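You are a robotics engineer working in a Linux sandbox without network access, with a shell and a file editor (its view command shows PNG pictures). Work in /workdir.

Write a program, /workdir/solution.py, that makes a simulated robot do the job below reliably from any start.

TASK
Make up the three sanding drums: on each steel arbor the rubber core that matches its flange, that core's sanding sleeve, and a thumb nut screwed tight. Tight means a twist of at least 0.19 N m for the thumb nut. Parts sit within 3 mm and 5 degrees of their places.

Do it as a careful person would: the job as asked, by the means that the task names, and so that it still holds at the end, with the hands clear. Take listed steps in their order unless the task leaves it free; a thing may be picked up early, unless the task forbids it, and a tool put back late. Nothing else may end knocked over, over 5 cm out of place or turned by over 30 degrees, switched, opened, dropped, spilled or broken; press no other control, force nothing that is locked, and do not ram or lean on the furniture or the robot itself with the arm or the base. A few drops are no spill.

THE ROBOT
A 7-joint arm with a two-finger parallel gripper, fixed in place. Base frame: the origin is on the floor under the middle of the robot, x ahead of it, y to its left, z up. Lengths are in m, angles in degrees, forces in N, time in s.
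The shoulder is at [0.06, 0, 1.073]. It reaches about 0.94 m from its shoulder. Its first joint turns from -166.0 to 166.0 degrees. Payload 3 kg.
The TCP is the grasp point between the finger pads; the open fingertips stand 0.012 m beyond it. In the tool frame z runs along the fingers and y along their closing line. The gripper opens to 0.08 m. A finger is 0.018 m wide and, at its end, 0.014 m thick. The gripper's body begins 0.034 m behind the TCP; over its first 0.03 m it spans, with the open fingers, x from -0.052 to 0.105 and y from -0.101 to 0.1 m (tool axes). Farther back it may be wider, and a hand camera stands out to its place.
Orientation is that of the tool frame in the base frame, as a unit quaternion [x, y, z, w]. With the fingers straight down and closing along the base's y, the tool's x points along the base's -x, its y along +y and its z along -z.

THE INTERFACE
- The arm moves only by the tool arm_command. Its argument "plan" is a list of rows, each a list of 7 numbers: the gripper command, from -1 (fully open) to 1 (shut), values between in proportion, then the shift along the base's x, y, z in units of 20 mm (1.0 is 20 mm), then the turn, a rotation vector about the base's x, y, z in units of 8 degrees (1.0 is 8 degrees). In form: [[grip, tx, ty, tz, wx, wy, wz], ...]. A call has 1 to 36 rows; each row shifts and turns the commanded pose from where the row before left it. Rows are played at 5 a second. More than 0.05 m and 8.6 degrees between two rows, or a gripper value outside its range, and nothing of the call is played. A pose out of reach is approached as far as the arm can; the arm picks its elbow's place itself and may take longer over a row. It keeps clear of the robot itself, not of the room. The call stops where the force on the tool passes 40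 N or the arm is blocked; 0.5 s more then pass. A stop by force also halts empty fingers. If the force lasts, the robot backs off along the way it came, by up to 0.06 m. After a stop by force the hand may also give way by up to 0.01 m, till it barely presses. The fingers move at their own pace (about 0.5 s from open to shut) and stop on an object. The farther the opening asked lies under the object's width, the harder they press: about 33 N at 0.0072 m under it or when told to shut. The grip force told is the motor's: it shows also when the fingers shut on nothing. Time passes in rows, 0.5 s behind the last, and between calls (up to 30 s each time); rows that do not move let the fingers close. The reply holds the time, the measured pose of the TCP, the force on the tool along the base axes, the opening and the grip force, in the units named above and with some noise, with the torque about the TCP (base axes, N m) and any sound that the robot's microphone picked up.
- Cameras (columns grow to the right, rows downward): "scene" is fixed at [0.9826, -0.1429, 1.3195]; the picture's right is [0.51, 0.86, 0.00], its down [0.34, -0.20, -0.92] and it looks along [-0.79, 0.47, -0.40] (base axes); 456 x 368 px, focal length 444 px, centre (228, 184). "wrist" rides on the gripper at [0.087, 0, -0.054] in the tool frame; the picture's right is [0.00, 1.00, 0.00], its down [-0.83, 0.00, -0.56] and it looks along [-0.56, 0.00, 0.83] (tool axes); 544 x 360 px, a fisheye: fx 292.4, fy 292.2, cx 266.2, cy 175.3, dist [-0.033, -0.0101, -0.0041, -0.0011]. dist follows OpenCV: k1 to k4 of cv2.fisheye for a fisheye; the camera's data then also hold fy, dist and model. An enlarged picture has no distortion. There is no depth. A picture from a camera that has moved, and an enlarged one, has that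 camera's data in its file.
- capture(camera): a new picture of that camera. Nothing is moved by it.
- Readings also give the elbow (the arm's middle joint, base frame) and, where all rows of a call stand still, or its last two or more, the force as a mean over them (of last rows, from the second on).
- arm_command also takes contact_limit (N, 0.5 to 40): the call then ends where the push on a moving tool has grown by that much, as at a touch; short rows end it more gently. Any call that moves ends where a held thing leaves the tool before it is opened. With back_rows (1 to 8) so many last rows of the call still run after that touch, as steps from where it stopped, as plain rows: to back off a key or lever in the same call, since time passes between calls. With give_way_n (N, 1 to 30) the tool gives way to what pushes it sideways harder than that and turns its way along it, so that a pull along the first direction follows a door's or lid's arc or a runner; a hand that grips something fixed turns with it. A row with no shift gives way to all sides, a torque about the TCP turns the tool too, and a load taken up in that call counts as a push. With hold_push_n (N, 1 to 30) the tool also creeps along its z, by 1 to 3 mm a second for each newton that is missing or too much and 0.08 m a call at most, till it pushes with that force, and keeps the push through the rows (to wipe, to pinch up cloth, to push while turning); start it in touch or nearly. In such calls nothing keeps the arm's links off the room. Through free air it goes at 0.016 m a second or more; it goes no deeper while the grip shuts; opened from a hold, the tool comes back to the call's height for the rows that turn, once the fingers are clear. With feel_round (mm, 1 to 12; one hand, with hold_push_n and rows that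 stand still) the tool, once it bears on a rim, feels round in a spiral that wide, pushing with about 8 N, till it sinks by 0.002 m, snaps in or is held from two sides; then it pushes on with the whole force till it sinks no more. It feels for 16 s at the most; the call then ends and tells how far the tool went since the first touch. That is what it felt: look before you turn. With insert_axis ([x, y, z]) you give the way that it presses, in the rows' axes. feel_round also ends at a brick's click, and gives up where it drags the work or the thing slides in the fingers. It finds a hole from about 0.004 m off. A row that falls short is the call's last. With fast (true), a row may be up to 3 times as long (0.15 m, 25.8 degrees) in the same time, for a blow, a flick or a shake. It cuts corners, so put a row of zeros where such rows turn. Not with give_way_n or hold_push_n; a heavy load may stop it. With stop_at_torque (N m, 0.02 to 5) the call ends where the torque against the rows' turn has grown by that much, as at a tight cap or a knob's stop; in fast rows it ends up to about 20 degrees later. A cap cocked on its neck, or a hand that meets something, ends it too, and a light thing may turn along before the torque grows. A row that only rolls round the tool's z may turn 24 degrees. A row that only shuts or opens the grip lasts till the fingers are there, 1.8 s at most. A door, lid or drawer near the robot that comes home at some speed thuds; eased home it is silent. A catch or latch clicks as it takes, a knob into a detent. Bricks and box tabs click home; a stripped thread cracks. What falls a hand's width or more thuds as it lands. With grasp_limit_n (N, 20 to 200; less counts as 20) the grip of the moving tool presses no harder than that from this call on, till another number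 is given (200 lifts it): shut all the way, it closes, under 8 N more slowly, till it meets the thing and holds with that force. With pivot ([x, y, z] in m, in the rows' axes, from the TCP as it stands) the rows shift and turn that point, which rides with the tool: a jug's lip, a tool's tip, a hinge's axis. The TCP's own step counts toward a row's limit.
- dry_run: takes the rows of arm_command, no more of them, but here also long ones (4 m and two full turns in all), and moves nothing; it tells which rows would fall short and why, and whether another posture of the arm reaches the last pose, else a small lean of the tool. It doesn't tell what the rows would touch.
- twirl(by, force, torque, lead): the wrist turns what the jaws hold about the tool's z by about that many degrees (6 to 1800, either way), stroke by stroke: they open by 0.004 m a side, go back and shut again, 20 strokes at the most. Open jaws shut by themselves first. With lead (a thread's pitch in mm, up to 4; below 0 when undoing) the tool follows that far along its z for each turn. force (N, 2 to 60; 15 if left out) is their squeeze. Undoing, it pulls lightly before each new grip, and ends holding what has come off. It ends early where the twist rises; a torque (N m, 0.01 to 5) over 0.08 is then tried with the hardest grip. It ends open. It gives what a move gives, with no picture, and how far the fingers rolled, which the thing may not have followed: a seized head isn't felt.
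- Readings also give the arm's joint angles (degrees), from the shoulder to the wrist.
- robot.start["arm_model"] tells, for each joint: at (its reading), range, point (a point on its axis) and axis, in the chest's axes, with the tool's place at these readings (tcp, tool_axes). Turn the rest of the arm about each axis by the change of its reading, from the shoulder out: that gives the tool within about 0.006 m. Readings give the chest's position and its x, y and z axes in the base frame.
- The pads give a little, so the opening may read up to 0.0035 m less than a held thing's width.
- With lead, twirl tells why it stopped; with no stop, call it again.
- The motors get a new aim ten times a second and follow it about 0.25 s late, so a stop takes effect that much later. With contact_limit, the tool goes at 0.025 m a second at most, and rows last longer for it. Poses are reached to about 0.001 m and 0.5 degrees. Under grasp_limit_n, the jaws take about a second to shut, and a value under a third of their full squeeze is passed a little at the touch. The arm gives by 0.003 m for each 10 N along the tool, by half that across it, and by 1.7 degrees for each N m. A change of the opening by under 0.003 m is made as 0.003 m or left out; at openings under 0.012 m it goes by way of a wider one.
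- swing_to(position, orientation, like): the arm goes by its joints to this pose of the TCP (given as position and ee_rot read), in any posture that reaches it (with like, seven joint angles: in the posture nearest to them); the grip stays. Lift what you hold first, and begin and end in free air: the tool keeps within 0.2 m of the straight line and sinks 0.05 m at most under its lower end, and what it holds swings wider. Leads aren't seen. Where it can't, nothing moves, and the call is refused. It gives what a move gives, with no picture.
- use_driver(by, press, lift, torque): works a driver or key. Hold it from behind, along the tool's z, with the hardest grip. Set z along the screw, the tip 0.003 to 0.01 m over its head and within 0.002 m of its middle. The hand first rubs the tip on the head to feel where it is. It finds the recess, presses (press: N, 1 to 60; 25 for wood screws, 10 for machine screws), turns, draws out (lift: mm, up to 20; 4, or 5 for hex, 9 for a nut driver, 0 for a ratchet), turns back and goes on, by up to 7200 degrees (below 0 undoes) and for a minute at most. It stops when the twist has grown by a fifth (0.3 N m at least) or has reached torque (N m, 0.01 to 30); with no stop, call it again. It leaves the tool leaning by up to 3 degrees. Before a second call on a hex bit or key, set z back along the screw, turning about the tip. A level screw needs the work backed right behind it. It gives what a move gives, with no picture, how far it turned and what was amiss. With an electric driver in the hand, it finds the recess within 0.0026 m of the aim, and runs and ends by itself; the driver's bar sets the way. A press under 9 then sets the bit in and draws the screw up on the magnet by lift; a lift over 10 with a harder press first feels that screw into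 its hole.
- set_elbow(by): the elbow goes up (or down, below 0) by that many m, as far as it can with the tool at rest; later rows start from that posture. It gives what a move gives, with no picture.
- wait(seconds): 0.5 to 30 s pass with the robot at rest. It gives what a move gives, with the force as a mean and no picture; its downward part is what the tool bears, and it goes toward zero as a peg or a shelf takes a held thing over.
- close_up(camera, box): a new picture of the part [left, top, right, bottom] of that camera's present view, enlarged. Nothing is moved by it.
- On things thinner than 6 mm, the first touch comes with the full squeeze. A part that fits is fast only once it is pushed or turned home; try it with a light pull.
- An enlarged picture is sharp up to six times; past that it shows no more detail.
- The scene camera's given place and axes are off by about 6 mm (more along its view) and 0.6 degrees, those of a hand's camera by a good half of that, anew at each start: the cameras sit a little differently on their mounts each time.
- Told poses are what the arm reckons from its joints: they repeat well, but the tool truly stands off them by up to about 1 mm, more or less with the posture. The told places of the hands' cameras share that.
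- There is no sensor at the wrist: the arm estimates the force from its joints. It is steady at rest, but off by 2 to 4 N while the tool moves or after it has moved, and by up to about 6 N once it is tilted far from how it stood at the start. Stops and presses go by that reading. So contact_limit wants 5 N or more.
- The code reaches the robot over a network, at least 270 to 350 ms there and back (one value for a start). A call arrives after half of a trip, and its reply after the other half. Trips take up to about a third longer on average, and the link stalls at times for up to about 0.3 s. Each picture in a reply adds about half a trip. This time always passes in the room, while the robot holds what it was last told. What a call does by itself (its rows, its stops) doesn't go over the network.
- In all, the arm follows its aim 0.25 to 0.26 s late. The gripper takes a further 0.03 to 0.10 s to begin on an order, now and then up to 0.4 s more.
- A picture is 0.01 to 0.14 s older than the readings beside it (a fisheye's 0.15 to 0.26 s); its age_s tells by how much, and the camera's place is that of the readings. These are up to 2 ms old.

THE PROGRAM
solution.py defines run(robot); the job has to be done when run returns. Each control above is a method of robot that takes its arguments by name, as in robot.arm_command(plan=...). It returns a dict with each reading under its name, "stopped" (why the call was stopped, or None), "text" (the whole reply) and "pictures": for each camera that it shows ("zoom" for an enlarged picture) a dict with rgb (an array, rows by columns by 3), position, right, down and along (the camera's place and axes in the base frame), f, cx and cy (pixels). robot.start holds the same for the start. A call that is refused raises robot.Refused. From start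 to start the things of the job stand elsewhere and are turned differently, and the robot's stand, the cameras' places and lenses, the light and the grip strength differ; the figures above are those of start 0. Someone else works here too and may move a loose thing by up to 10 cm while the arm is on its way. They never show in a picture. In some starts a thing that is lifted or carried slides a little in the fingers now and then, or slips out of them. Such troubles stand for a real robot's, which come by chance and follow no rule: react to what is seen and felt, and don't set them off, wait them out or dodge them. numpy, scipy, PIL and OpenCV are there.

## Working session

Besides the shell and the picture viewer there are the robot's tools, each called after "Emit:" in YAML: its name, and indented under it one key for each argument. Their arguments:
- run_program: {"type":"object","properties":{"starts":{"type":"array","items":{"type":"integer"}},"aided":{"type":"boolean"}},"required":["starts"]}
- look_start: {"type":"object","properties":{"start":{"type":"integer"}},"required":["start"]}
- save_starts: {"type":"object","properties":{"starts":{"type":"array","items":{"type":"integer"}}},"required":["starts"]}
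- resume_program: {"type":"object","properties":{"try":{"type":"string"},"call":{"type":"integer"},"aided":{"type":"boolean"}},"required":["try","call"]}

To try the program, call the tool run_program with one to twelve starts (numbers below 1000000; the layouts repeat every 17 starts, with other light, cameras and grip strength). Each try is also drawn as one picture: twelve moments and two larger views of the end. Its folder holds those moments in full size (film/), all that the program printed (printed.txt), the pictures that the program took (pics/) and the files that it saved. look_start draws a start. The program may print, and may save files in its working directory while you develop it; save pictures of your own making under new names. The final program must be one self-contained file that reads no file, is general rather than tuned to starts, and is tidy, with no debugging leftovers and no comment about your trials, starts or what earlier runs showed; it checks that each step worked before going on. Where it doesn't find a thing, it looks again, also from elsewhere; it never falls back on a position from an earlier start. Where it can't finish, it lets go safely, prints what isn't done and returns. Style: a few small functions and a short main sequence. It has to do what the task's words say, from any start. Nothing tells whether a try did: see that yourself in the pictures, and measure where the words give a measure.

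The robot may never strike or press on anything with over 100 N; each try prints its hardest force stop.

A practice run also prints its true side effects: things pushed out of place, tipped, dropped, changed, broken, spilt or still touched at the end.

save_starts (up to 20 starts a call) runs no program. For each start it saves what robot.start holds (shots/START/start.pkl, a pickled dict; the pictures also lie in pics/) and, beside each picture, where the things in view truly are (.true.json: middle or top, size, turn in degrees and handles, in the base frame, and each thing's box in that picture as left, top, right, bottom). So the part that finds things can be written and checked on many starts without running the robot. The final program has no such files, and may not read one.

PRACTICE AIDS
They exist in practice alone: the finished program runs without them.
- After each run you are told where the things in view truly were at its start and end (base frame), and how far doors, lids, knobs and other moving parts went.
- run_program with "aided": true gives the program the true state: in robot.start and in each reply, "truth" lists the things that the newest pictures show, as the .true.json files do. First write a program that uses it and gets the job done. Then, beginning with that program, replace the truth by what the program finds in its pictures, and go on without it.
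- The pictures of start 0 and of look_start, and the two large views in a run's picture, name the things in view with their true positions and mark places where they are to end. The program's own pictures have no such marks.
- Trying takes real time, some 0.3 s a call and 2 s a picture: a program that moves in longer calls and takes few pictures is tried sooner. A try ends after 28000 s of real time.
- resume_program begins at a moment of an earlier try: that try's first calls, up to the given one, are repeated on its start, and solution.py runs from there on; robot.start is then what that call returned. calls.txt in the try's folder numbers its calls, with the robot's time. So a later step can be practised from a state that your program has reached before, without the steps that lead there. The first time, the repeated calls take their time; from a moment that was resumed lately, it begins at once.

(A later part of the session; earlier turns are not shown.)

Emit:
run_program:
  starts: [1012,1013,1014,1015,1016,1027,1044,1017,1018,1019,1020,1021]

```text
start 1012: the program ran to its end; ended at 1255 s after 447 calls; force stops 0; side effects: none; picture: runs/047_start1012/film.png
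truly, at the start (base frame, m): small drum core middle [0.32, 0.302, 0.885], turned -161.0 degrees; small sanding sleeve middle [0.393, 0.284, 0.884], turned 145.0 degrees; medium drum core middle [0.45, 0.55, 0.885], turned -1.0 degrees; medium sanding sleeve middle [0.467, 0.053, 0.884], turned 75.0 degrees; large drum core middle [0.355, 0.38, 0.885], turned 71.0 degrees; large sanding sleeve middle [0.336, 0.125, 0.884], turned 112.0 degrees; thumb nut middle [0.512, 0.417, 0.868], turned 96.0 degrees; thumb nut middle [0.384, 0.207, 0.868], turned -154.0 degrees; thumb nut middle [0.405, 0.101, 0.868], turned -107.0 degrees; pine offcut middle [0.57, 0.4, 0.87], turned -80.0 degrees; pencil middle [0.555, 0.23, 0.864], turned -85.0 degrees; dowel pin middle [0.658, 0.427, 0.894], turned -90.0 degrees; dowel pin middle [0.67, 0.406, 0.894], turned -90.0 degrees; dowel pin middle [0.682, 0.427, 0.894], turned -90.0 degrees; dowel tin middle [0.67, 0.42, 0.88], turned -90.0 degrees; sanding disc middle [0.776, 0.19, 0.99], turned to 0.0 degrees (shut 0.0, open 360.0)
truly, at the end (base frame, m): small drum core middle [0.463, 0.335, 0.909], turned -170.0 degrees; small sanding sleeve middle [0.463, 0.335, 0.908], turned -133.0 degrees; medium drum core middle [0.464, 0.258, 0.909], turned -4.0 degrees; medium sanding sleeve middle [0.465, 0.258, 0.908], turned 112.0 degrees; large drum core middle [0.464, 0.17, 0.909], turned 35.0 degrees; large sanding sleeve middle [0.464, 0.169, 0.908], turned 113.0 degrees; thumb nut middle [0.464, 0.17, 0.941], turned -117.0 degrees; thumb nut middle [0.464, 0.335, 0.941], turned 114.0 degrees; thumb nut middle [0.464, 0.258, 0.942], turned 157.0 degrees; pencil middle [0.555, 0.23, 0.864], turned -85.0 degrees; pine offcut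 middle [0.57, 0.4, 0.87], turned -80.0 degrees; sanding disc middle [0.776, 0.19, 0.99], turned to 0.0 degrees (shut 0.0, open 360.0); dowel pin middle [0.67, 0.406, 0.894], turned -90.0 degrees; dowel pin middle [0.658, 0.427, 0.894], turned -90.0 degrees; dowel pin middle [0.682, 0.427, 0.894], turned -90.0 degrees; dowel tin middle [0.67, 0.42, 0.88], turned -90.0 degrees
truly, parts that move: sanding disc turns from 0 (shut) to 360 (open) degrees: 0 at the start, 0 to 0 on the way, 0 at the end; vice jaw slides from 0 (shut) to 80 (open) mm: 0 at the start, 0 to 0 on the way, 0 at the end; sander switch turns from -10 (shut) to 10 (open) degrees: -10 at the start, -10 to -10 on the way, -10 at the end; vice screw bar turns from 0 (shut) to 200 (open) degrees: 0 at the start, 0 to 0 on the way, 0 at the end
The small drum is done.
The medium drum is done.
The large drum is done.

start 1013: the program ran to its end; ended at 1336 s after 503 calls; force stops 0; side effects: none; picture: runs/047_start1013/film.png
truly, at the start (base frame, m): small drum core middle [0.142, 0.555, 0.885], turned 156.0 degrees; small sanding sleeve middle [0.313, 0.4, 0.884], turned 4.0 degrees; medium drum core middle [0.015, 0.567, 0.885], turned -136.0 degrees; medium sanding sleeve middle [0.391, 0.433, 0.884], turned -108.0 degrees; large drum core middle [0.087, 0.652, 0.885], turned -122.0 degrees; large sanding sleeve middle [0.183, 0.447, 0.884], turned -127.0 degrees; thumb nut middle [0.23, 0.389, 0.868], turned 168.0 degrees; thumb nut middle [0.036, 0.784, 0.868], turned -16.0 degrees; thumb nut middle [0.276, 0.315, 0.868], turned -138.0 degrees; pine offcut middle [0.226, 0.721, 0.87], turned -35.0 degrees; pencil middle [0.336, 0.59, 0.864], turned -40.0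 degrees; dowel pin middle [0.269, 0.803, 0.894], turned -45.0 degrees; rough spacer block middle [0.155, 0.841, 0.87], turned 47.0 degrees; dowel pin middle [0.293, 0.796, 0.894], turned -45.0 degrees; dowel pin middle [0.287, 0.82, 0.894], turned -45.0 degrees; dowel tin middle [0.283, 0.806, 0.88], turned -45.0 degrees
truly, at the end (base frame, m): small sanding sleeve middle [0.197, 0.601, 0.908], turned 27.0 degrees; medium drum core middle [0.252, 0.546, 0.909], turned -158.0 degrees; medium sanding sleeve middle [0.252, 0.546, 0.908], turned -93.0 degrees; large drum core middle [0.314, 0.483, 0.909], turned -134.0 degrees; large sanding sleeve middle [0.314, 0.484, 0.908], turned -82.0 degrees; thumb nut middle [0.197, 0.6, 0.941], turned -105.0 degrees; thumb nut middle [0.252, 0.546, 0.941], turned -134.0 degrees; thumb nut middle [0.314, 0.484, 0.941], turned 101.0 degrees; pencil middle [0.336, 0.59, 0.864], turned -40.0 degrees; pine offcut middle [0.226, 0.721, 0.87], turned -35.0 degrees; open wax tin middle [0.53, 0.46, 0.871], turned -45.0 degrees; sanding disc middle [0.52, 0.718, 0.99], turned to 0.0 degrees (shut 0.0, open 360.0)
truly, parts that move: sanding disc turns from 0 (shut) to 360 (open) degrees: 0 at the start, 0 to 0 on the way, 0 at the end; vice jaw slides from 0 (shut) to 80 (open) mm: 0 at the start, 0 to 0 on the way, 0 at the end; sander switch turns from -10 (shut) to 10 (open) degrees: -10 at the start, -10 to -10 on the way, -10 at the end; vice screw bar turns from 0 (shut) to 200 (open) degrees: 0 at the start, 0 to 0 on the way, 0 at the end
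Trouble with a nut: the fingers did not close on the nut
The small drum is done.
The medium drum is done.
The large drum is done.

start 1014: the program ran to its end; ended at 1200 s after 422 calls; force stops 0; side effects: none; picture: runs/047_start1014/film.png
truly, at the start (base frame, m): small drum core middle [0.627, -0.049, 0.885], turned 57.0 degrees; small sanding sleeve middle [0.553, 0.014, 0.884], turned 13.0 degrees; medium drum core middle [0.576, 0.405, 0.885], turned 168.0 degrees; medium sanding sleeve middle [0.471, 0.056, 0.884], turned 170.0 degrees; large drum core middle [0.637, 0.279, 0.885], turned 124.0 degrees; large sanding sleeve middle [0.489, 0.195, 0.884], turned -178.0 degrees; thumb nut middle [0.533, 0.336, 0.868], turned 26.0 degrees; thumb nut middle [0.744, 0.327, 0.868], turned -157.0 degrees; thumb nut middle [0.538, 0.094, 0.868], turned -65.0 degrees; pencil middle [0.705, 0.08, 0.864], turned -85.0 degrees; pine offcut middle [0.72, 0.25, 0.87], turned -80.0 degrees; open wax tin middle [0.75, -0.15, 0.871], turned -90.0 degrees; sanding disc middle [0.926, 0.04, 0.99], turned to 0.0 degrees (shut 0.0, open 360.0); dowel pin middle [0.82, 0.256, 0.894], turned -90.0 degrees; dowel pin middle [0.808, 0.277, 0.894], turned -90.0 degrees; vice jaw middle [0.434, -0.3, 0.93], slid to 0.0 (shut 0.0, open 0.08)
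truly, at the end (base frame, m): small drum core middle [0.614, 0.184, 0.909], turned 65.0 degrees; small sanding sleeve middle [0.613, 0.185, 0.908], turned 45.0 degrees; medium drum core middle [0.614, 0.107, 0.909], turned 142.0 degrees; medium sanding sleeve middle [0.614, 0.107, 0.908], turned -172.0 degrees; large drum core middle [0.614, 0.02, 0.909], turned 137.0 degrees; large sanding sleeve middle [0.614, 0.02, 0.908], turned -179.0 degrees; thumb nut middle [0.614, 0.02, 0.942], turned 162.0 degrees; thumb nut middle [0.614, 0.185, 0.941], turned -12.0 degrees; thumb nut middle [0.614, 0.108, 0.941], turned 174.0 degrees; pencil middle [0.705, 0.08, 0.864], turned -85.0 degrees; pine offcut middle [0.72, 0.25, 0.87], turned -80.0 degrees; dowel pin middle [0.82, 0.256, 0.894], turned -90.0 degrees; dowel pin middle [0.808, 0.277, 0.894], turned -90.0 degrees; sanding disc middle [0.926, 0.04, 0.99], turned to 0.0 degrees (shut 0.0, open 360.0)
truly, parts that move: sanding disc turns from 0 (shut) to 360 (open) degrees: 0 at the start, 0 to 0 on the way, 0 at the end; vice jaw slides from 0 (shut) to 80 (open) mm: 0 at the start, 0 to 0 on the way, 0 at the end; vice screw bar turns from 0 (shut) to 200 (open) degrees: 0 at the start, 0 to 0 on the way, 0 at the end; sander switch turns from -10 (shut) to 10 (open) degrees: -10 at the start, -10 to -10 on the way, -10 at the end
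The small drum is done.
The medium drum is done.
The large drum is done.

start 1015: the program ran to its end; ended at 1203 s after 422 calls; force stops 0; side effects: none; picture: runs/047_start1015/film.png
truly, at the start (base frame, m): small drum core middle [0.264, 0.35, 0.885], turned -79.0 degrees; small sanding sleeve middle [0.447, 0.29, 0.884], turned -138.0 degrees; medium drum core middle [0.206, 0.667, 0.885], turned 47.0 degrees; medium sanding sleeve middle [0.354, 0.234, 0.884], turned -148.0 degrees; large drum core middle [0.209, 0.493, 0.885], turned -96.0 degrees; large sanding sleeve middle [0.13, 0.612, 0.884], turned 81.0 degrees; thumb nut middle [0.39, 0.34, 0.868], turned -34.0 degrees; thumb nut middle [0.023, 0.631, 0.868], turned 158.0 degrees; thumb nut middle [0.349, 0.371, 0.868], turned -50.0 degrees; pencil middle [0.407, 0.52, 0.864], turned -40.0 degrees; sanding disc middle [0.591, 0.647, 0.99], turned to 0.0 degrees (shut 0.0, open 360.0)
truly, at the end (base frame, m): small drum core middle [0.268, 0.529, 0.909], turned -67.0 degrees; small sanding sleeve middle [0.268, 0.529, 0.908], turned -97.0 degrees; medium drum core middle [0.322, 0.475, 0.909], turned 17.0 degrees; medium sanding sleeve middle [0.322, 0.474, 0.908], turned -109.0 degrees; large drum core middle [0.384, 0.413, 0.909], turned 177.0 degrees; large sanding sleeve middle [0.384, 0.413, 0.908], turned 59.0 degrees; thumb nut middle [0.268, 0.53, 0.941], turned -137.0 degrees; thumb nut middle [0.385, 0.413, 0.941], turned -115.0 degrees; thumb nut middle [0.322, 0.475, 0.941], turned 18.0 degrees; pencil middle [0.407, 0.52, 0.864], turned -40.0 degrees; pine offcut middle [0.297, 0.651, 0.87], turned -35.0 degrees; sanding disc middle [0.591,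 0.647, 0.99], turned to 0.0 degrees (shut 0.0, open 360.0); dowel pin middle [0.363, 0.725, 0.894], turned -45.0 degrees; dowel pin middle [0.34, 0.732, 0.894], turned -45.0 degrees; open wax tin middle [0.601, 0.389, 0.871], turned -45.0 degrees; dowel pin middle [0.357, 0.749, 0.894], turned -45.0 degrees
truly, parts that move: sanding disc turns from 0 (shut) to 360 (open) degrees: 0 at the start, 0 to 0 on the way, 0 at the end; vice jaw slides from 0 (shut) to 80 (open) mm: 0 at the start, 0 to 0 on the way, 0 at the end; sander switch turns from -10 (shut) to 10 (open) degrees: -10 at the start, -10 to -10 on the way, -10 at the end; vice screw bar turns from 0 (shut) to 200 (open) degrees: 0 at the start, 0 to 0 on the way, 0 at the end
The small drum is done.
The medium drum is done.
The large drum is done.

start 1016: the program ran to its end; ended at 1215 s after 432 calls; force stops 0; side effects: none; picture: runs/047_start1016/film.png
truly, at the start (base frame, m): small drum core middle [0.547, 0.347, 0.885], turned 35.0 degrees; small sanding sleeve middle [0.67, 0.059, 0.884], turned 45.0 degrees; medium drum core middle [0.621, 0.441, 0.885], turned -54.0 degrees; medium sanding sleeve middle [0.812, 0.147, 0.884], turned -64.0 degrees; large drum core middle [0.688, 0.519, 0.885], turned 180.0 degrees; large sanding sleeve middle [0.508, 0.199, 0.884], turned 135.0 degrees; thumb nut middle [0.597, 0.378, 0.868], turned 8.0 degrees; thumb nut middle [0.544, 0.296, 0.868], turned -66.0 degrees; thumb nut middle [0.607, 0.219, 0.868], turned 165.0 degrees
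truly, at the end (base frame, m): small sanding sleeve middle [0.664, 0.335, 0.908], turned 71.0 degrees; medium drum core middle [0.664, 0.258, 0.909], turned -63.0 degrees; medium sanding sleeve middle [0.664, 0.258, 0.908], turned -84.0 degrees; large drum core middle [0.664, 0.17, 0.909], turned 180.0 degrees; large sanding sleeve middle [0.663, 0.169, 0.908], turned 129.0 degrees; thumb nut middle [0.664, 0.335, 0.942], turned -86.0 degrees; thumb nut middle [0.664, 0.17, 0.941], turned 169.0 degrees; thumb nut middle [0.664, 0.258, 0.942], turned -113.0 degrees; pencil middle [0.755, 0.23, 0.864], turned -85.0 degrees; vice jaw middle [0.484, -0.15, 0.93], slid to 0.0 (shut 0.0, open 0.08); vice screw bar middle [0.409, -0.15, 0.906], turned to 0.0 degrees (shut 0.0, open 200.0)
truly, parts that move: sanding disc turns from 0 (shut) to 360 (open) degrees: 0 at the start, 0 to 0 on the way, 0 at the end; sander switch turns from -10 (shut) to 10 (open) degrees: -10 at the start, -10 to -10 on the way, -10 at the end; vice jaw slides from 0 (shut) to 80 (open) mm: 0 at the start, 0 to 0 on the way, 0 at the end; vice screw bar turns from 0 (shut) to 200 (open) degrees: 0 at the start, 0 to 0 on the way, 0 at the end
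The small drum is done.
The medium drum is done.
The large drum is done.

start 1027: the program ran to its end; ended at 1274 s after 438 calls; force stops 0; side effects: none; picture: runs/047_start1027/film.png
truly, at the start (base frame, m): small drum core middle [0.33, -0.713, 0.885], turned -154.0 degrees; small sanding sleeve middle [0.239, -0.469, 0.884], turned -52.0 degrees; medium drum core middle [0.18, -0.484, 0.885], turned -86.0 degrees; medium sanding sleeve middle [-0.062, -0.499, 0.884], turned 104.0 degrees; large drum core middle [0.363, -0.528, 0.885], turned -68.0 degrees; large sanding sleeve middle [0.084, -0.468, 0.884], turned -155.0 degrees; thumb nut middle [0.205, -0.537, 0.868], turned 6.0 degrees; thumb nut middle [0.138, -0.546, 0.868], turned 70.0 degrees; thumb nut middle [0.016, -0.768, 0.868], turned 15.0 degrees
truly, at the end (base frame, m): small drum core middle [0.185, -0.614, 0.909], turned -129.0 degrees; small sanding sleeve middle [0.185, -0.614, 0.908], turned -58.0 degrees; medium drum core middle [0.108, -0.614, 0.909], turned -86.0 degrees; medium sanding sleeve middle [0.109, -0.614, 0.908], turned 110.0 degrees; large drum core middle [0.02, -0.613, 0.909], turned -99.0 degrees; large sanding sleeve middle [0.02, -0.614, 0.908], turned -144.0 degrees; thumb nut middle [0.02, -0.614, 0.942], turned -136.0 degrees; thumb nut middle [0.108, -0.614, 0.942], turned 127.0 degrees; thumb nut middle [0.185, -0.614, 0.941], turned -116.0 degrees; pencil middle [0.08, -0.705, 0.864], turned -175.0 degrees; pine offcut middle [0.25, -0.72, 0.87], turned -170.0 degrees
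truly, parts that move: sanding disc turns from 0 (shut) to 360 (open) degrees: 0 at the start, 0 to 0 on the way, 0 at the end; vice jaw slides from 0 (shut) to 80 (open) mm: 0 at the start, 0 to 0 on the way, 0 at the end; vice screw bar turns from 0 (shut) to 200 (open) degrees: 0 at the start, 0 to 0 on the way, 0 at the end; sander switch turns from -10 (shut) to 10 (open) degrees: -10 at the start, -10 to -10 on the way, -10 at the end
The small drum is done.
The medium drum is done.
The large drum is done.

start 1044: the program ran to its end; ended at 1286 s after 427 calls; force stops 0; side effects: none; picture: runs/047_start1044/film.png
truly, at the start (base frame, m): small drum core middle [0.33, -0.713, 0.885], turned -154.0 degrees; small sanding sleeve middle [0.239, -0.469, 0.884], turned -52.0 degrees; medium drum core middle [0.18, -0.484, 0.885], turned -86.0 degrees; medium sanding sleeve middle [-0.062, -0.499, 0.884], turned 104.0 degrees; large drum core middle [0.363, -0.528, 0.885], turned -68.0 degrees; large sanding sleeve middle [0.084, -0.468, 0.884], turned -155.0 degrees; thumb nut middle [0.205, -0.537, 0.868], turned 6.0 degrees; thumb nut middle [0.138, -0.546, 0.868], turned 70.0 degrees; thumb nut middle [0.016, -0.768, 0.868], turned 15.0 degrees
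truly, at the end (base frame, m): small sanding sleeve middle [0.185, -0.614, 0.908], turned -58.0 degrees; medium drum core middle [0.108, -0.614, 0.909], turned -85.0 degrees; medium sanding sleeve middle [0.109, -0.613, 0.908], turned 108.0 degrees; large drum core middle [0.02, -0.613, 0.909], turned -91.0 degrees; large sanding sleeve middle [0.02, -0.613, 0.908], turned -146.0 degrees; thumb nut middle [0.02, -0.614, 0.942], turned -132.0 degrees; thumb nut middle [0.108, -0.614, 0.941], turned 127.0 degrees; thumb nut middle [0.185, -0.614, 0.941], turned -121.0 degrees; pencil middle [0.08, -0.705, 0.864], turned -175.0 degrees; pine offcut middle [0.25, -0.72, 0.87], turned -170.0 degrees
truly, parts that move: sanding disc turns from 0 (shut) to 360 (open) degrees: 0 at the start, 0 to 0 on the way, 0 at the end; vice jaw slides from 0 (shut) to 80 (open) mm: 0 at the start, 0 to 0 on the way, 0 at the end; vice screw bar turns from 0 (shut) to 200 (open) degrees: 0 at the start, 0 to 0 on the way, 0 at the end; sander switch turns from -10 (shut) to 10 (open) degrees: -10 at the start, -10 to -10 on the way, -10 at the end
The small drum is done.
The medium drum is done.
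The large drum is done.

start 1017: the program ran to its end; ended at 1361 s after 510 calls; force stops 0; side effects: none; picture: runs/047_start1017/film.png
truly, at the start (base frame, m): small drum core middle [0.627, -0.001, 0.885], turned 86.0 degrees; small sanding sleeve middle [0.232, -0.327, 0.884], turned 115.0 degrees; medium drum core middle [0.592, -0.06, 0.885], turned 143.0 degrees; medium sanding sleeve middle [0.304, -0.401, 0.884], turned -106.0 degrees; large drum core middle [0.412, -0.115, 0.885], turned -147.0 degrees; large sanding sleeve middle [0.348, -0.191, 0.884], turned -117.0 degrees; thumb nut middle [0.536, -0.124, 0.868], turned 64.0 degrees; thumb nut middle [0.486, -0.152, 0.868], turned -129.0 degrees; thumb nut middle [0.298, -0.304, 0.868], turned -69.0 degrees; pencil middle [0.52, -0.336, 0.864], turned -130.0 degrees; pine offcut middle [0.651, -0.226, 0.87], turned -125.0 degrees; dowel pin middle [0.732, -0.269, 0.894], turned -135.0 degrees; dowel pin middle [0.726, -0.293, 0.894], turned -135.0 degrees; dowel pin middle [0.749, -0.286, 0.894], turned -135.0 degrees; dowel tin middle [0.735, -0.283, 0.88], turned -135.0 degrees; rough spacer block middle [0.771, -0.155, 0.87], turned -43.0 degrees
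truly, at the end (base frame, m): small drum core middle [0.529, -0.197, 0.909], turned 66.0 degrees; small sanding sleeve middle [0.53, -0.197, 0.908], turned 167.0 degrees; medium drum core middle [0.475, -0.252, 0.909], turned 121.0 degrees; medium sanding sleeve middle [0.475, -0.252, 0.908], turned -76.0 degrees; large drum core middle [0.413, -0.314, 0.909], turned -160.0 degrees; large sanding sleeve middle [0.412, -0.313, 0.908], turned -100.0 degrees; thumb nut middle [0.53, -0.197, 0.941], turned 174.0 degrees; thumb nut middle [0.475, -0.252, 0.941], turned -20.0 degrees; thumb nut middle [0.413, -0.314, 0.941], turned -149.0 degrees; pencil middle [0.52, -0.336, 0.864], turned -130.0 degrees; pine offcut middle [0.651, -0.226, 0.87], turned -125.0 degrees; sanding disc middle [0.647, -0.52, 0.99], turned to 0.0 degrees (shut 0.0, open 360.0); dowel pin middle [0.726, -0.293, 0.894], turned -135.0 degrees; dowel pin middle [0.732, -0.269, 0.894], turned -135.0 degrees; dowel pin middle [0.749, -0.286, 0.894], turned -135.0 degrees; dowel tin middle [0.735, -0.283, 0.88], turned -135.0 degrees
truly, parts that move: sanding disc turns from 0 (shut) to 360 (open) degrees: 0 at the start, 0 to 0 on the way, 0 at the end; vice jaw slides from 0 (shut) to 80 (open) mm: 0 at the start, 0 to 0 on the way, 0 at the end; vice screw bar turns from 0 (shut) to 200 (open) degrees: 0 at the start, 0 to 0 on the way, 0 at the end; sander switch turns from -10 (shut) to 10 (open) degrees: -10 at the start, -10 to -10 on the way, -10 at the end
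Trouble with a nut: stopped in row 4: the held thing left the tool; the commanded pose is now the measured one
The small drum is done.
The medium drum is done.
The large drum is done.

start 1018: the program ran to its end; ended at 1287 s after 498 calls; force stops 0; side effects: none; picture: runs/047_start1018/film.png
truly, at the start (base frame, m): small drum core middle [0.555, 0.219, 0.885], turned 171.0 degrees; small sanding sleeve middle [0.627, 0.041, 0.884], turned 78.0 degrees; medium drum core middle [0.492, 0.399, 0.885], turned 5.0 degrees; medium sanding sleeve middle [0.492, 0.317, 0.884], turned -74.0 degrees; large drum core middle [0.578, 0.421, 0.885], turned -91.0 degrees; large sanding sleeve middle [0.549, 0.141, 0.884], turned 10.0 degrees; thumb nut middle [0.489, 0.459, 0.868], turned -123.0 degrees; thumb nut middle [0.514, 0.511, 0.868], turned 67.0 degrees; thumb nut middle [0.445, 0.155, 0.868], turned 169.0 degrees; pencil middle [0.705, 0.23, 0.864], turned -85.0 degrees; pine offcut middle [0.72, 0.4, 0.87], turned -80.0 degrees
truly, at the end (base frame, m): small drum core middle [0.614, 0.335, 0.909], turned 161.0 degrees; small sanding sleeve middle [0.614, 0.335, 0.908], turned 109.0 degrees; medium drum core middle [0.614, 0.257, 0.909], turned -19.0 degrees; medium sanding sleeve middle [0.614, 0.257, 0.908], turned 56.0 degrees; large drum core middle [0.614, 0.17, 0.909], turned -90.0 degrees; large sanding sleeve middle [0.614, 0.171, 0.908], turned 16.0 degrees; thumb nut middle [0.614, 0.335, 0.942], turned 54.0 degrees; thumb nut middle [0.614, 0.258, 0.941], turned -124.0 degrees; thumb nut middle [0.614, 0.17, 0.941], turned -2.0 degrees; pencil middle [0.705, 0.23, 0.864], turned -85.0 degrees; pine offcut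 middle [0.72, 0.4, 0.87], turned -80.0 degrees; vice jaw middle [0.434, -0.15, 0.93], slid to 0.0 (shut 0.0, open 0.08)
truly, parts that move: sanding disc turns from 0 (shut) to 360 (open) degrees: 0 at the start, 0 to 0 on the way, 0 at the end; vice jaw slides from 0 (shut) to 80 (open) mm: 0 at the start, 0 to 0 on the way, 0 at the end; sander switch turns from -10 (shut) to 10 (open) degrees: -10 at the start, -10 to -10 on the way, -10 at the end; vice screw bar turns from 0 (shut) to 200 (open) degrees: 0 at the start, 0 to 0 on the way, 0 at the end
Trouble with a sleeve: the fingers did not close on the sleeve
The small drum is done.
The medium drum is done.
The large drum is done.

start 1019: the program ran to its end; ended at 1219 s after 427 calls; force stops 0; side effects: none; picture: runs/047_start1019/film.png
truly, at the start (base frame, m): small drum core middle [0.478, 0.356, 0.885], turned -173.0 degrees; small sanding sleeve middle [0.631, -0.002, 0.884], turned 90.0 degrees; medium drum core middle [0.641, 0.425, 0.885], turned -74.0 degrees; medium sanding sleeve middle [0.486, -0.005, 0.884], turned 37.0 degrees; large drum core middle [0.535, 0.428, 0.885], turned -129.0 degrees; large sanding sleeve middle [0.482, 0.138, 0.884], turned -179.0 degrees; thumb nut middle [0.56, 0.25, 0.868], turned 90.0 degrees; thumb nut middle [0.436, 0.216, 0.868], turned -144.0 degrees; thumb nut middle [0.552, 0.093, 0.868], turned -166.0 degrees
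truly, at the end (base frame, m): small sanding sleeve middle [0.614, 0.285, 0.908], turned 110.0 degrees; medium drum core middle [0.614, 0.208, 0.909], turned -34.0 degrees; medium sanding sleeve middle [0.614, 0.209, 0.908], turned -74.0 degrees; large drum core middle [0.614, 0.12, 0.909], turned -156.0 degrees; large sanding sleeve middle [0.614, 0.12, 0.908], turned -161.0 degrees; thumb nut middle [0.614, 0.208, 0.941], turned 174.0 degrees; thumb nut middle [0.614, 0.12, 0.941], turned 31.0 degrees; thumb nut middle [0.614, 0.285, 0.941], turned -67.0 degrees; pencil middle [0.705, 0.18, 0.864], turned -85.0 degrees; pine offcut middle [0.72, 0.35, 0.87], turned -80.0 degrees
truly, parts that move: sanding disc turns from 0 (shut) to 360 (open) degrees: 0 at the start, 0 to 0 on the way, 0 at the end; vice jaw slides from 0 (shut) to 80 (open) mm: 0 at the start, 0 to 0 on the way, 0 at the end; sander switch turns from -10 (shut) to 10 (open) degrees: -10 at the start, -10 to -10 on the way, -10 at the end; vice screw bar turns from 0 (shut) to 200 (open) degrees: 0 at the start, 0 to 0 on the way, 0 at the end
The small drum is done.
The medium drum is done.
The large drum is done.

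start 1020: the program ran to its end; ended at 1430 s after 563 calls; force stops 0; side effects: none; picture: runs/047_start1020/film.png
truly, at the start (base frame, m): small drum core middle [0.362, 0.093, 0.885], turned -81.0 degrees; small sanding sleeve middle [0.452, 0.065, 0.884], turned -149.0 degrees; medium drum core middle [0.432, 0.334, 0.885], turned -95.0 degrees; medium sanding sleeve middle [0.446, -0.013, 0.884], turned 64.0 degrees; large drum core middle [0.487, 0.514, 0.885], turned 86.0 degrees; large sanding sleeve middle [0.54, 0.403, 0.884], turned -95.0 degrees; thumb nut middle [0.392, 0.179, 0.868], turned -37.0 degrees; thumb nut middle [0.428, 0.455, 0.868], turned 39.0 degrees; thumb nut middle [0.438, 0.255, 0.868], turned 17.0 degrees; vice jaw middle [0.334, -0.2, 0.93], slid to 0.0 (shut 0.0, open 0.08); open wax tin middle [0.65, -0.05, 0.871], turned -90.0 degrees; vice screw bar middle [0.259, -0.2, 0.906], turned to 0.0 degrees (shut 0.0, open 200.0); pencil middle [0.605, 0.18, 0.864], turned -85.0 degrees
truly, at the end (base frame, m): small drum core middle [0.514, 0.285, 0.909], turned -52.0 degrees; small sanding sleeve middle [0.514, 0.285, 0.908], turned -123.0 degrees; medium drum core middle [0.514, 0.208, 0.909], turned -113.0 degrees; medium sanding sleeve middle [0.513, 0.207, 0.908], turned -7.0 degrees; large drum core middle [0.515, 0.12, 0.909], turned 53.0 degrees; large sanding sleeve middle [0.514, 0.12, 0.908], turned -145.0 degrees; thumb nut middle [0.514, 0.285, 0.941], turned -143.0 degrees; thumb nut middle [0.514, 0.12, 0.942], turned -163.0 degrees; thumb nut middle [0.514, 0.208, 0.941], turned -94.0 degrees; pencil middle [0.605, 0.18, 0.864], turned -85.0 degrees; pine offcut middle [0.62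, 0.35, 0.87], turned -80.0 degrees; sanding disc middle [0.826, 0.14, 0.99], turned to 0.0 degrees (shut 0.0, open 360.0); dowel pin middle [0.72, 0.356, 0.894], turned -90.0 degrees; dowel pin middle [0.708, 0.377, 0.894], turned -90.0 degrees; dowel pin middle [0.732, 0.377, 0.894], turned -90.0 degrees; dowel tin middle [0.72, 0.37, 0.88], turned -90.0 degrees
truly, parts that move: vice jaw slides from 0 (shut) to 80 (open) mm: 0 at the start, 0 to 0 on the way, 0 at the end; vice screw bar turns from 0 (shut) to 200 (open) degrees: 0 at the start, 0 to 0 on the way, 0 at the end; sanding disc turns from 0 (shut) to 360 (open) degrees: 0 at the start, 0 to 0 on the way, 0 at the end; sander switch turns from -10 (shut) to 10 (open) degrees: -10 at the start, -10 to -10 on the way, -10 at the end
Trouble with a sleeve: the fingers did not close on the sleeve
Trouble with a sleeve: stopped in row 3: the force on the tool changed by as much as was asked; the commanded pose now lies on the row's line, as far along as the tool got
The small drum is done.
The medium drum is done.
The large drum is done.

start 1021: the program ran to its end; ended at 1263 s after 444 calls; force stops 0; side effects: none; picture: runs/047_start1021/film.png
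truly, at the start (base frame, m): small drum core middle [0.608, -0.038, 0.885], turned -123.0 degrees; small sanding sleeve middle [0.684, 0.0, 0.884], turned -174.0 degrees; medium drum core middle [0.576, 0.307, 0.885], turned -69.0 degrees; medium sanding sleeve middle [0.524, 0.201, 0.884], turned 105.0 degrees; large drum core middle [0.446, 0.31, 0.885], turned 112.0 degrees; large sanding sleeve middle [0.467, 0.109, 0.884], turned 38.0 degrees; thumb nut middle [0.662, 0.14, 0.868], turned -111.0 degrees; thumb nut middle [0.505, 0.467, 0.868], turned -157.0 degrees; thumb nut middle [0.489, 0.011, 0.868], turned -173.0 degrees; vice jaw middle [0.434, -0.25, 0.93], slid to 0.0 (shut 0.0, open 0.08); vice screw bar middle [0.359, -0.25, 0.906], turned to 0.0 degrees (shut 0.0, open 200.0); open wax tin middle [0.75, -0.1, 0.871], turned -90.0 degrees
truly, at the end (base frame, m): small drum core middle [0.614, 0.235, 0.909], turned -95.0 degrees; small sanding sleeve middle [0.614, 0.235, 0.908], turned -112.0 degrees; medium drum core middle [0.614, 0.158, 0.909], turned -84.0 degrees; medium sanding sleeve middle [0.614, 0.158, 0.908], turned 149.0 degrees; large drum core middle [0.614, 0.07, 0.909], turned 74.0 degrees; large sanding sleeve middle [0.614, 0.07, 0.908], turned 54.0 degrees; thumb nut middle [0.614, 0.07, 0.942], turned 121.0 degrees; thumb nut middle [0.614, 0.158, 0.942], turned -5.0 degrees; thumb nut middle [0.614, 0.235, 0.942], turned 36.0 degrees; pencil middle [0.705, 0.13, 0.864], turned -85.0 degrees; pine offcut middle [0.72, 0.3, 0.87], turned -80.0 degrees; dowel pin middle [0.82, 0.306, 0.894], turned -90.0 degrees; dowel pin middle [0.808, 0.327, 0.894], turned -90.0 degrees; open wax tin middle [0.75, -0.1, 0.871], turned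 -90.0 degrees
truly, parts that move: vice jaw slides from 0 (shut) to 80 (open) mm: 0 at the start, 0 to 0 on the way, 0 at the end; vice screw bar turns from 0 (shut) to 200 (open) degrees: 0 at the start, 0 to 0 on the way, 0 at the end; sanding disc turns from 0 (shut) to 360 (open) degrees: 0 at the start, 0 to 0 on the way, 0 at the end; sander switch turns from -10 (shut) to 10 (open) degrees: -10 at the start, -10 to -10 on the way, -10 at the end
The small drum is done.
The medium drum is done.
The large drum is done.
```

View /workdir/runs/047_start1020/film.png

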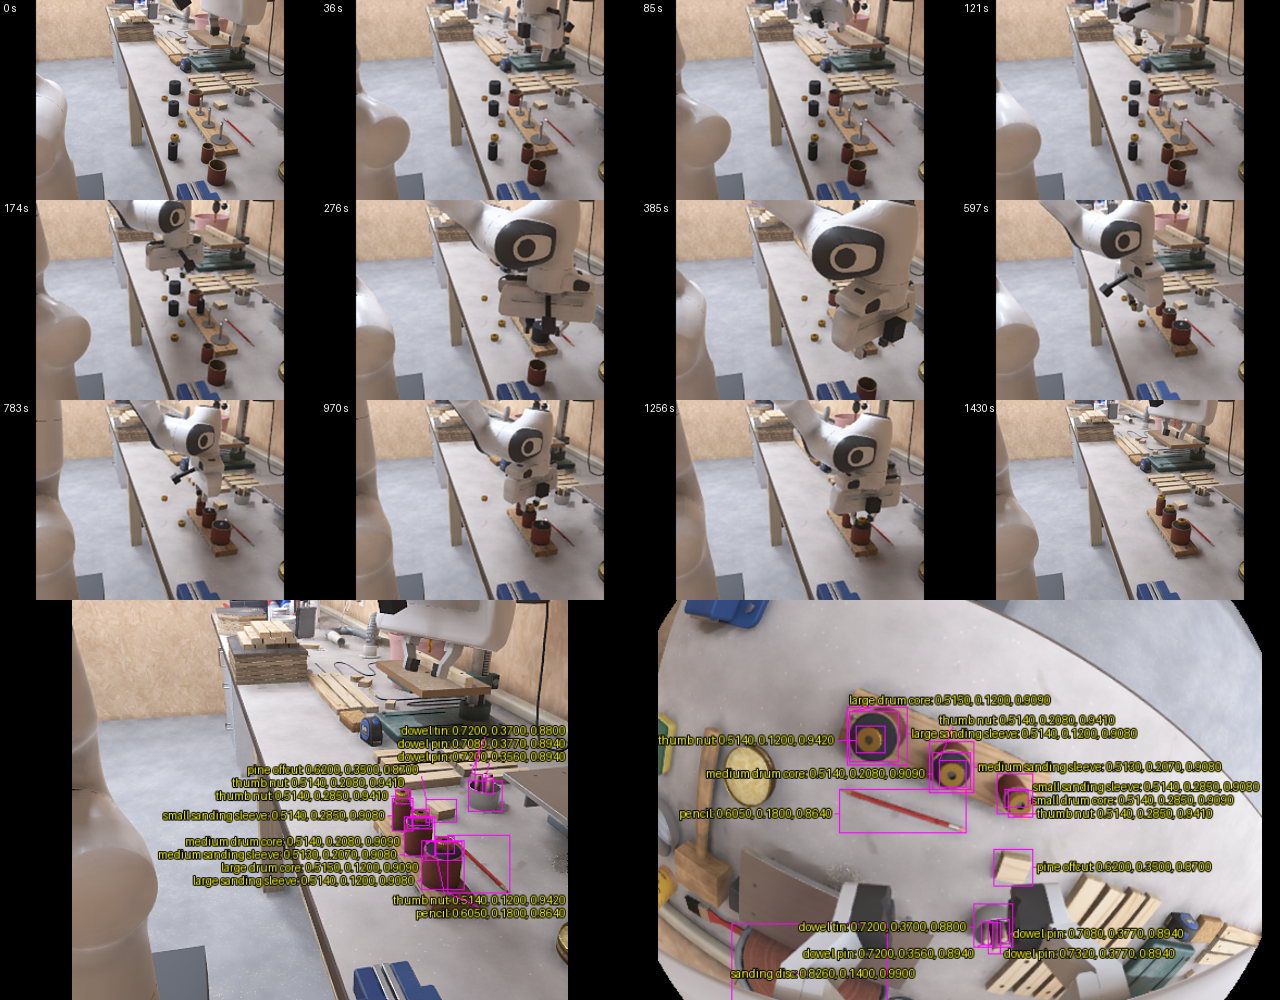

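View /workdir/runs/047_start1013/film.png

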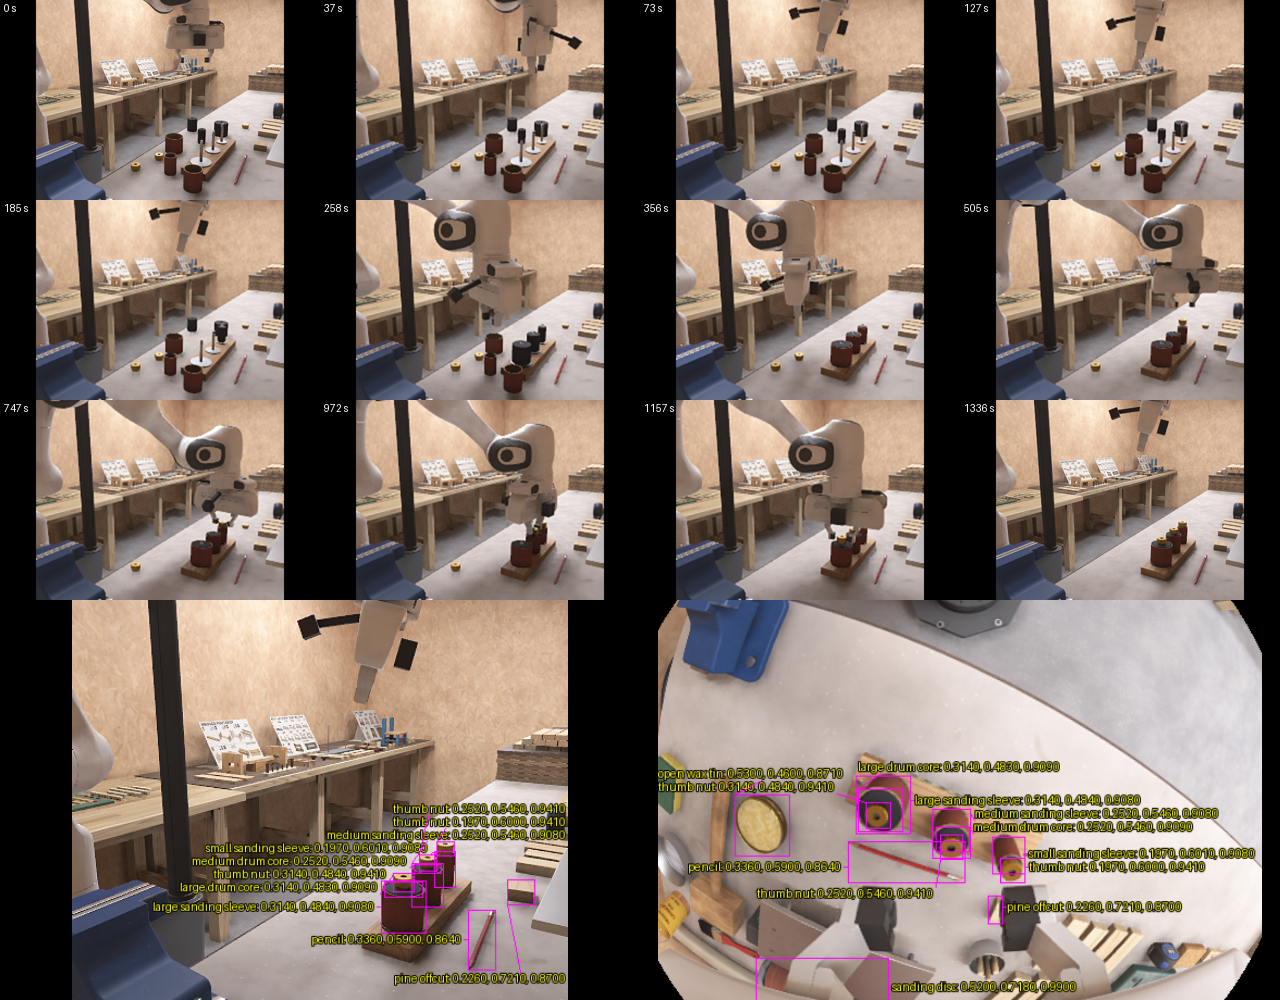

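```bash
cd /workdir; ls runs/047_start1020; tail -12 runs/047_start1020/calls.txt | cut -c1-260; ls runs/047_start1020/pics | wc -l; cat runs/047_start1020/printed.txt
```

```text
calls.txt
film
film.png
pics
printed.txt
solution.py
552 1414.1 s arm_command
553 1415.7 s arm_command
554 1416.7 s arm_command
555 1418.9 s arm_command
556 1421.0 s arm_command
557 1422.4 s arm_command
558 1423.8 s arm_command
559 1424.8 s arm_command
560 1426.1 s wait
561 1426.4 s close_up
562 1428.8 s arm_command
563 1430.2 s swing_to
198
Trouble with a sleeve: the fingers did not close on the sleeve
Trouble with a sleeve: stopped in row 3: the force on the tool changed by as much as was asked; the commanded pose now lies on the row's line, as far along as the tool got
The small drum is done.
The medium drum is done.
The large drum is done.
```

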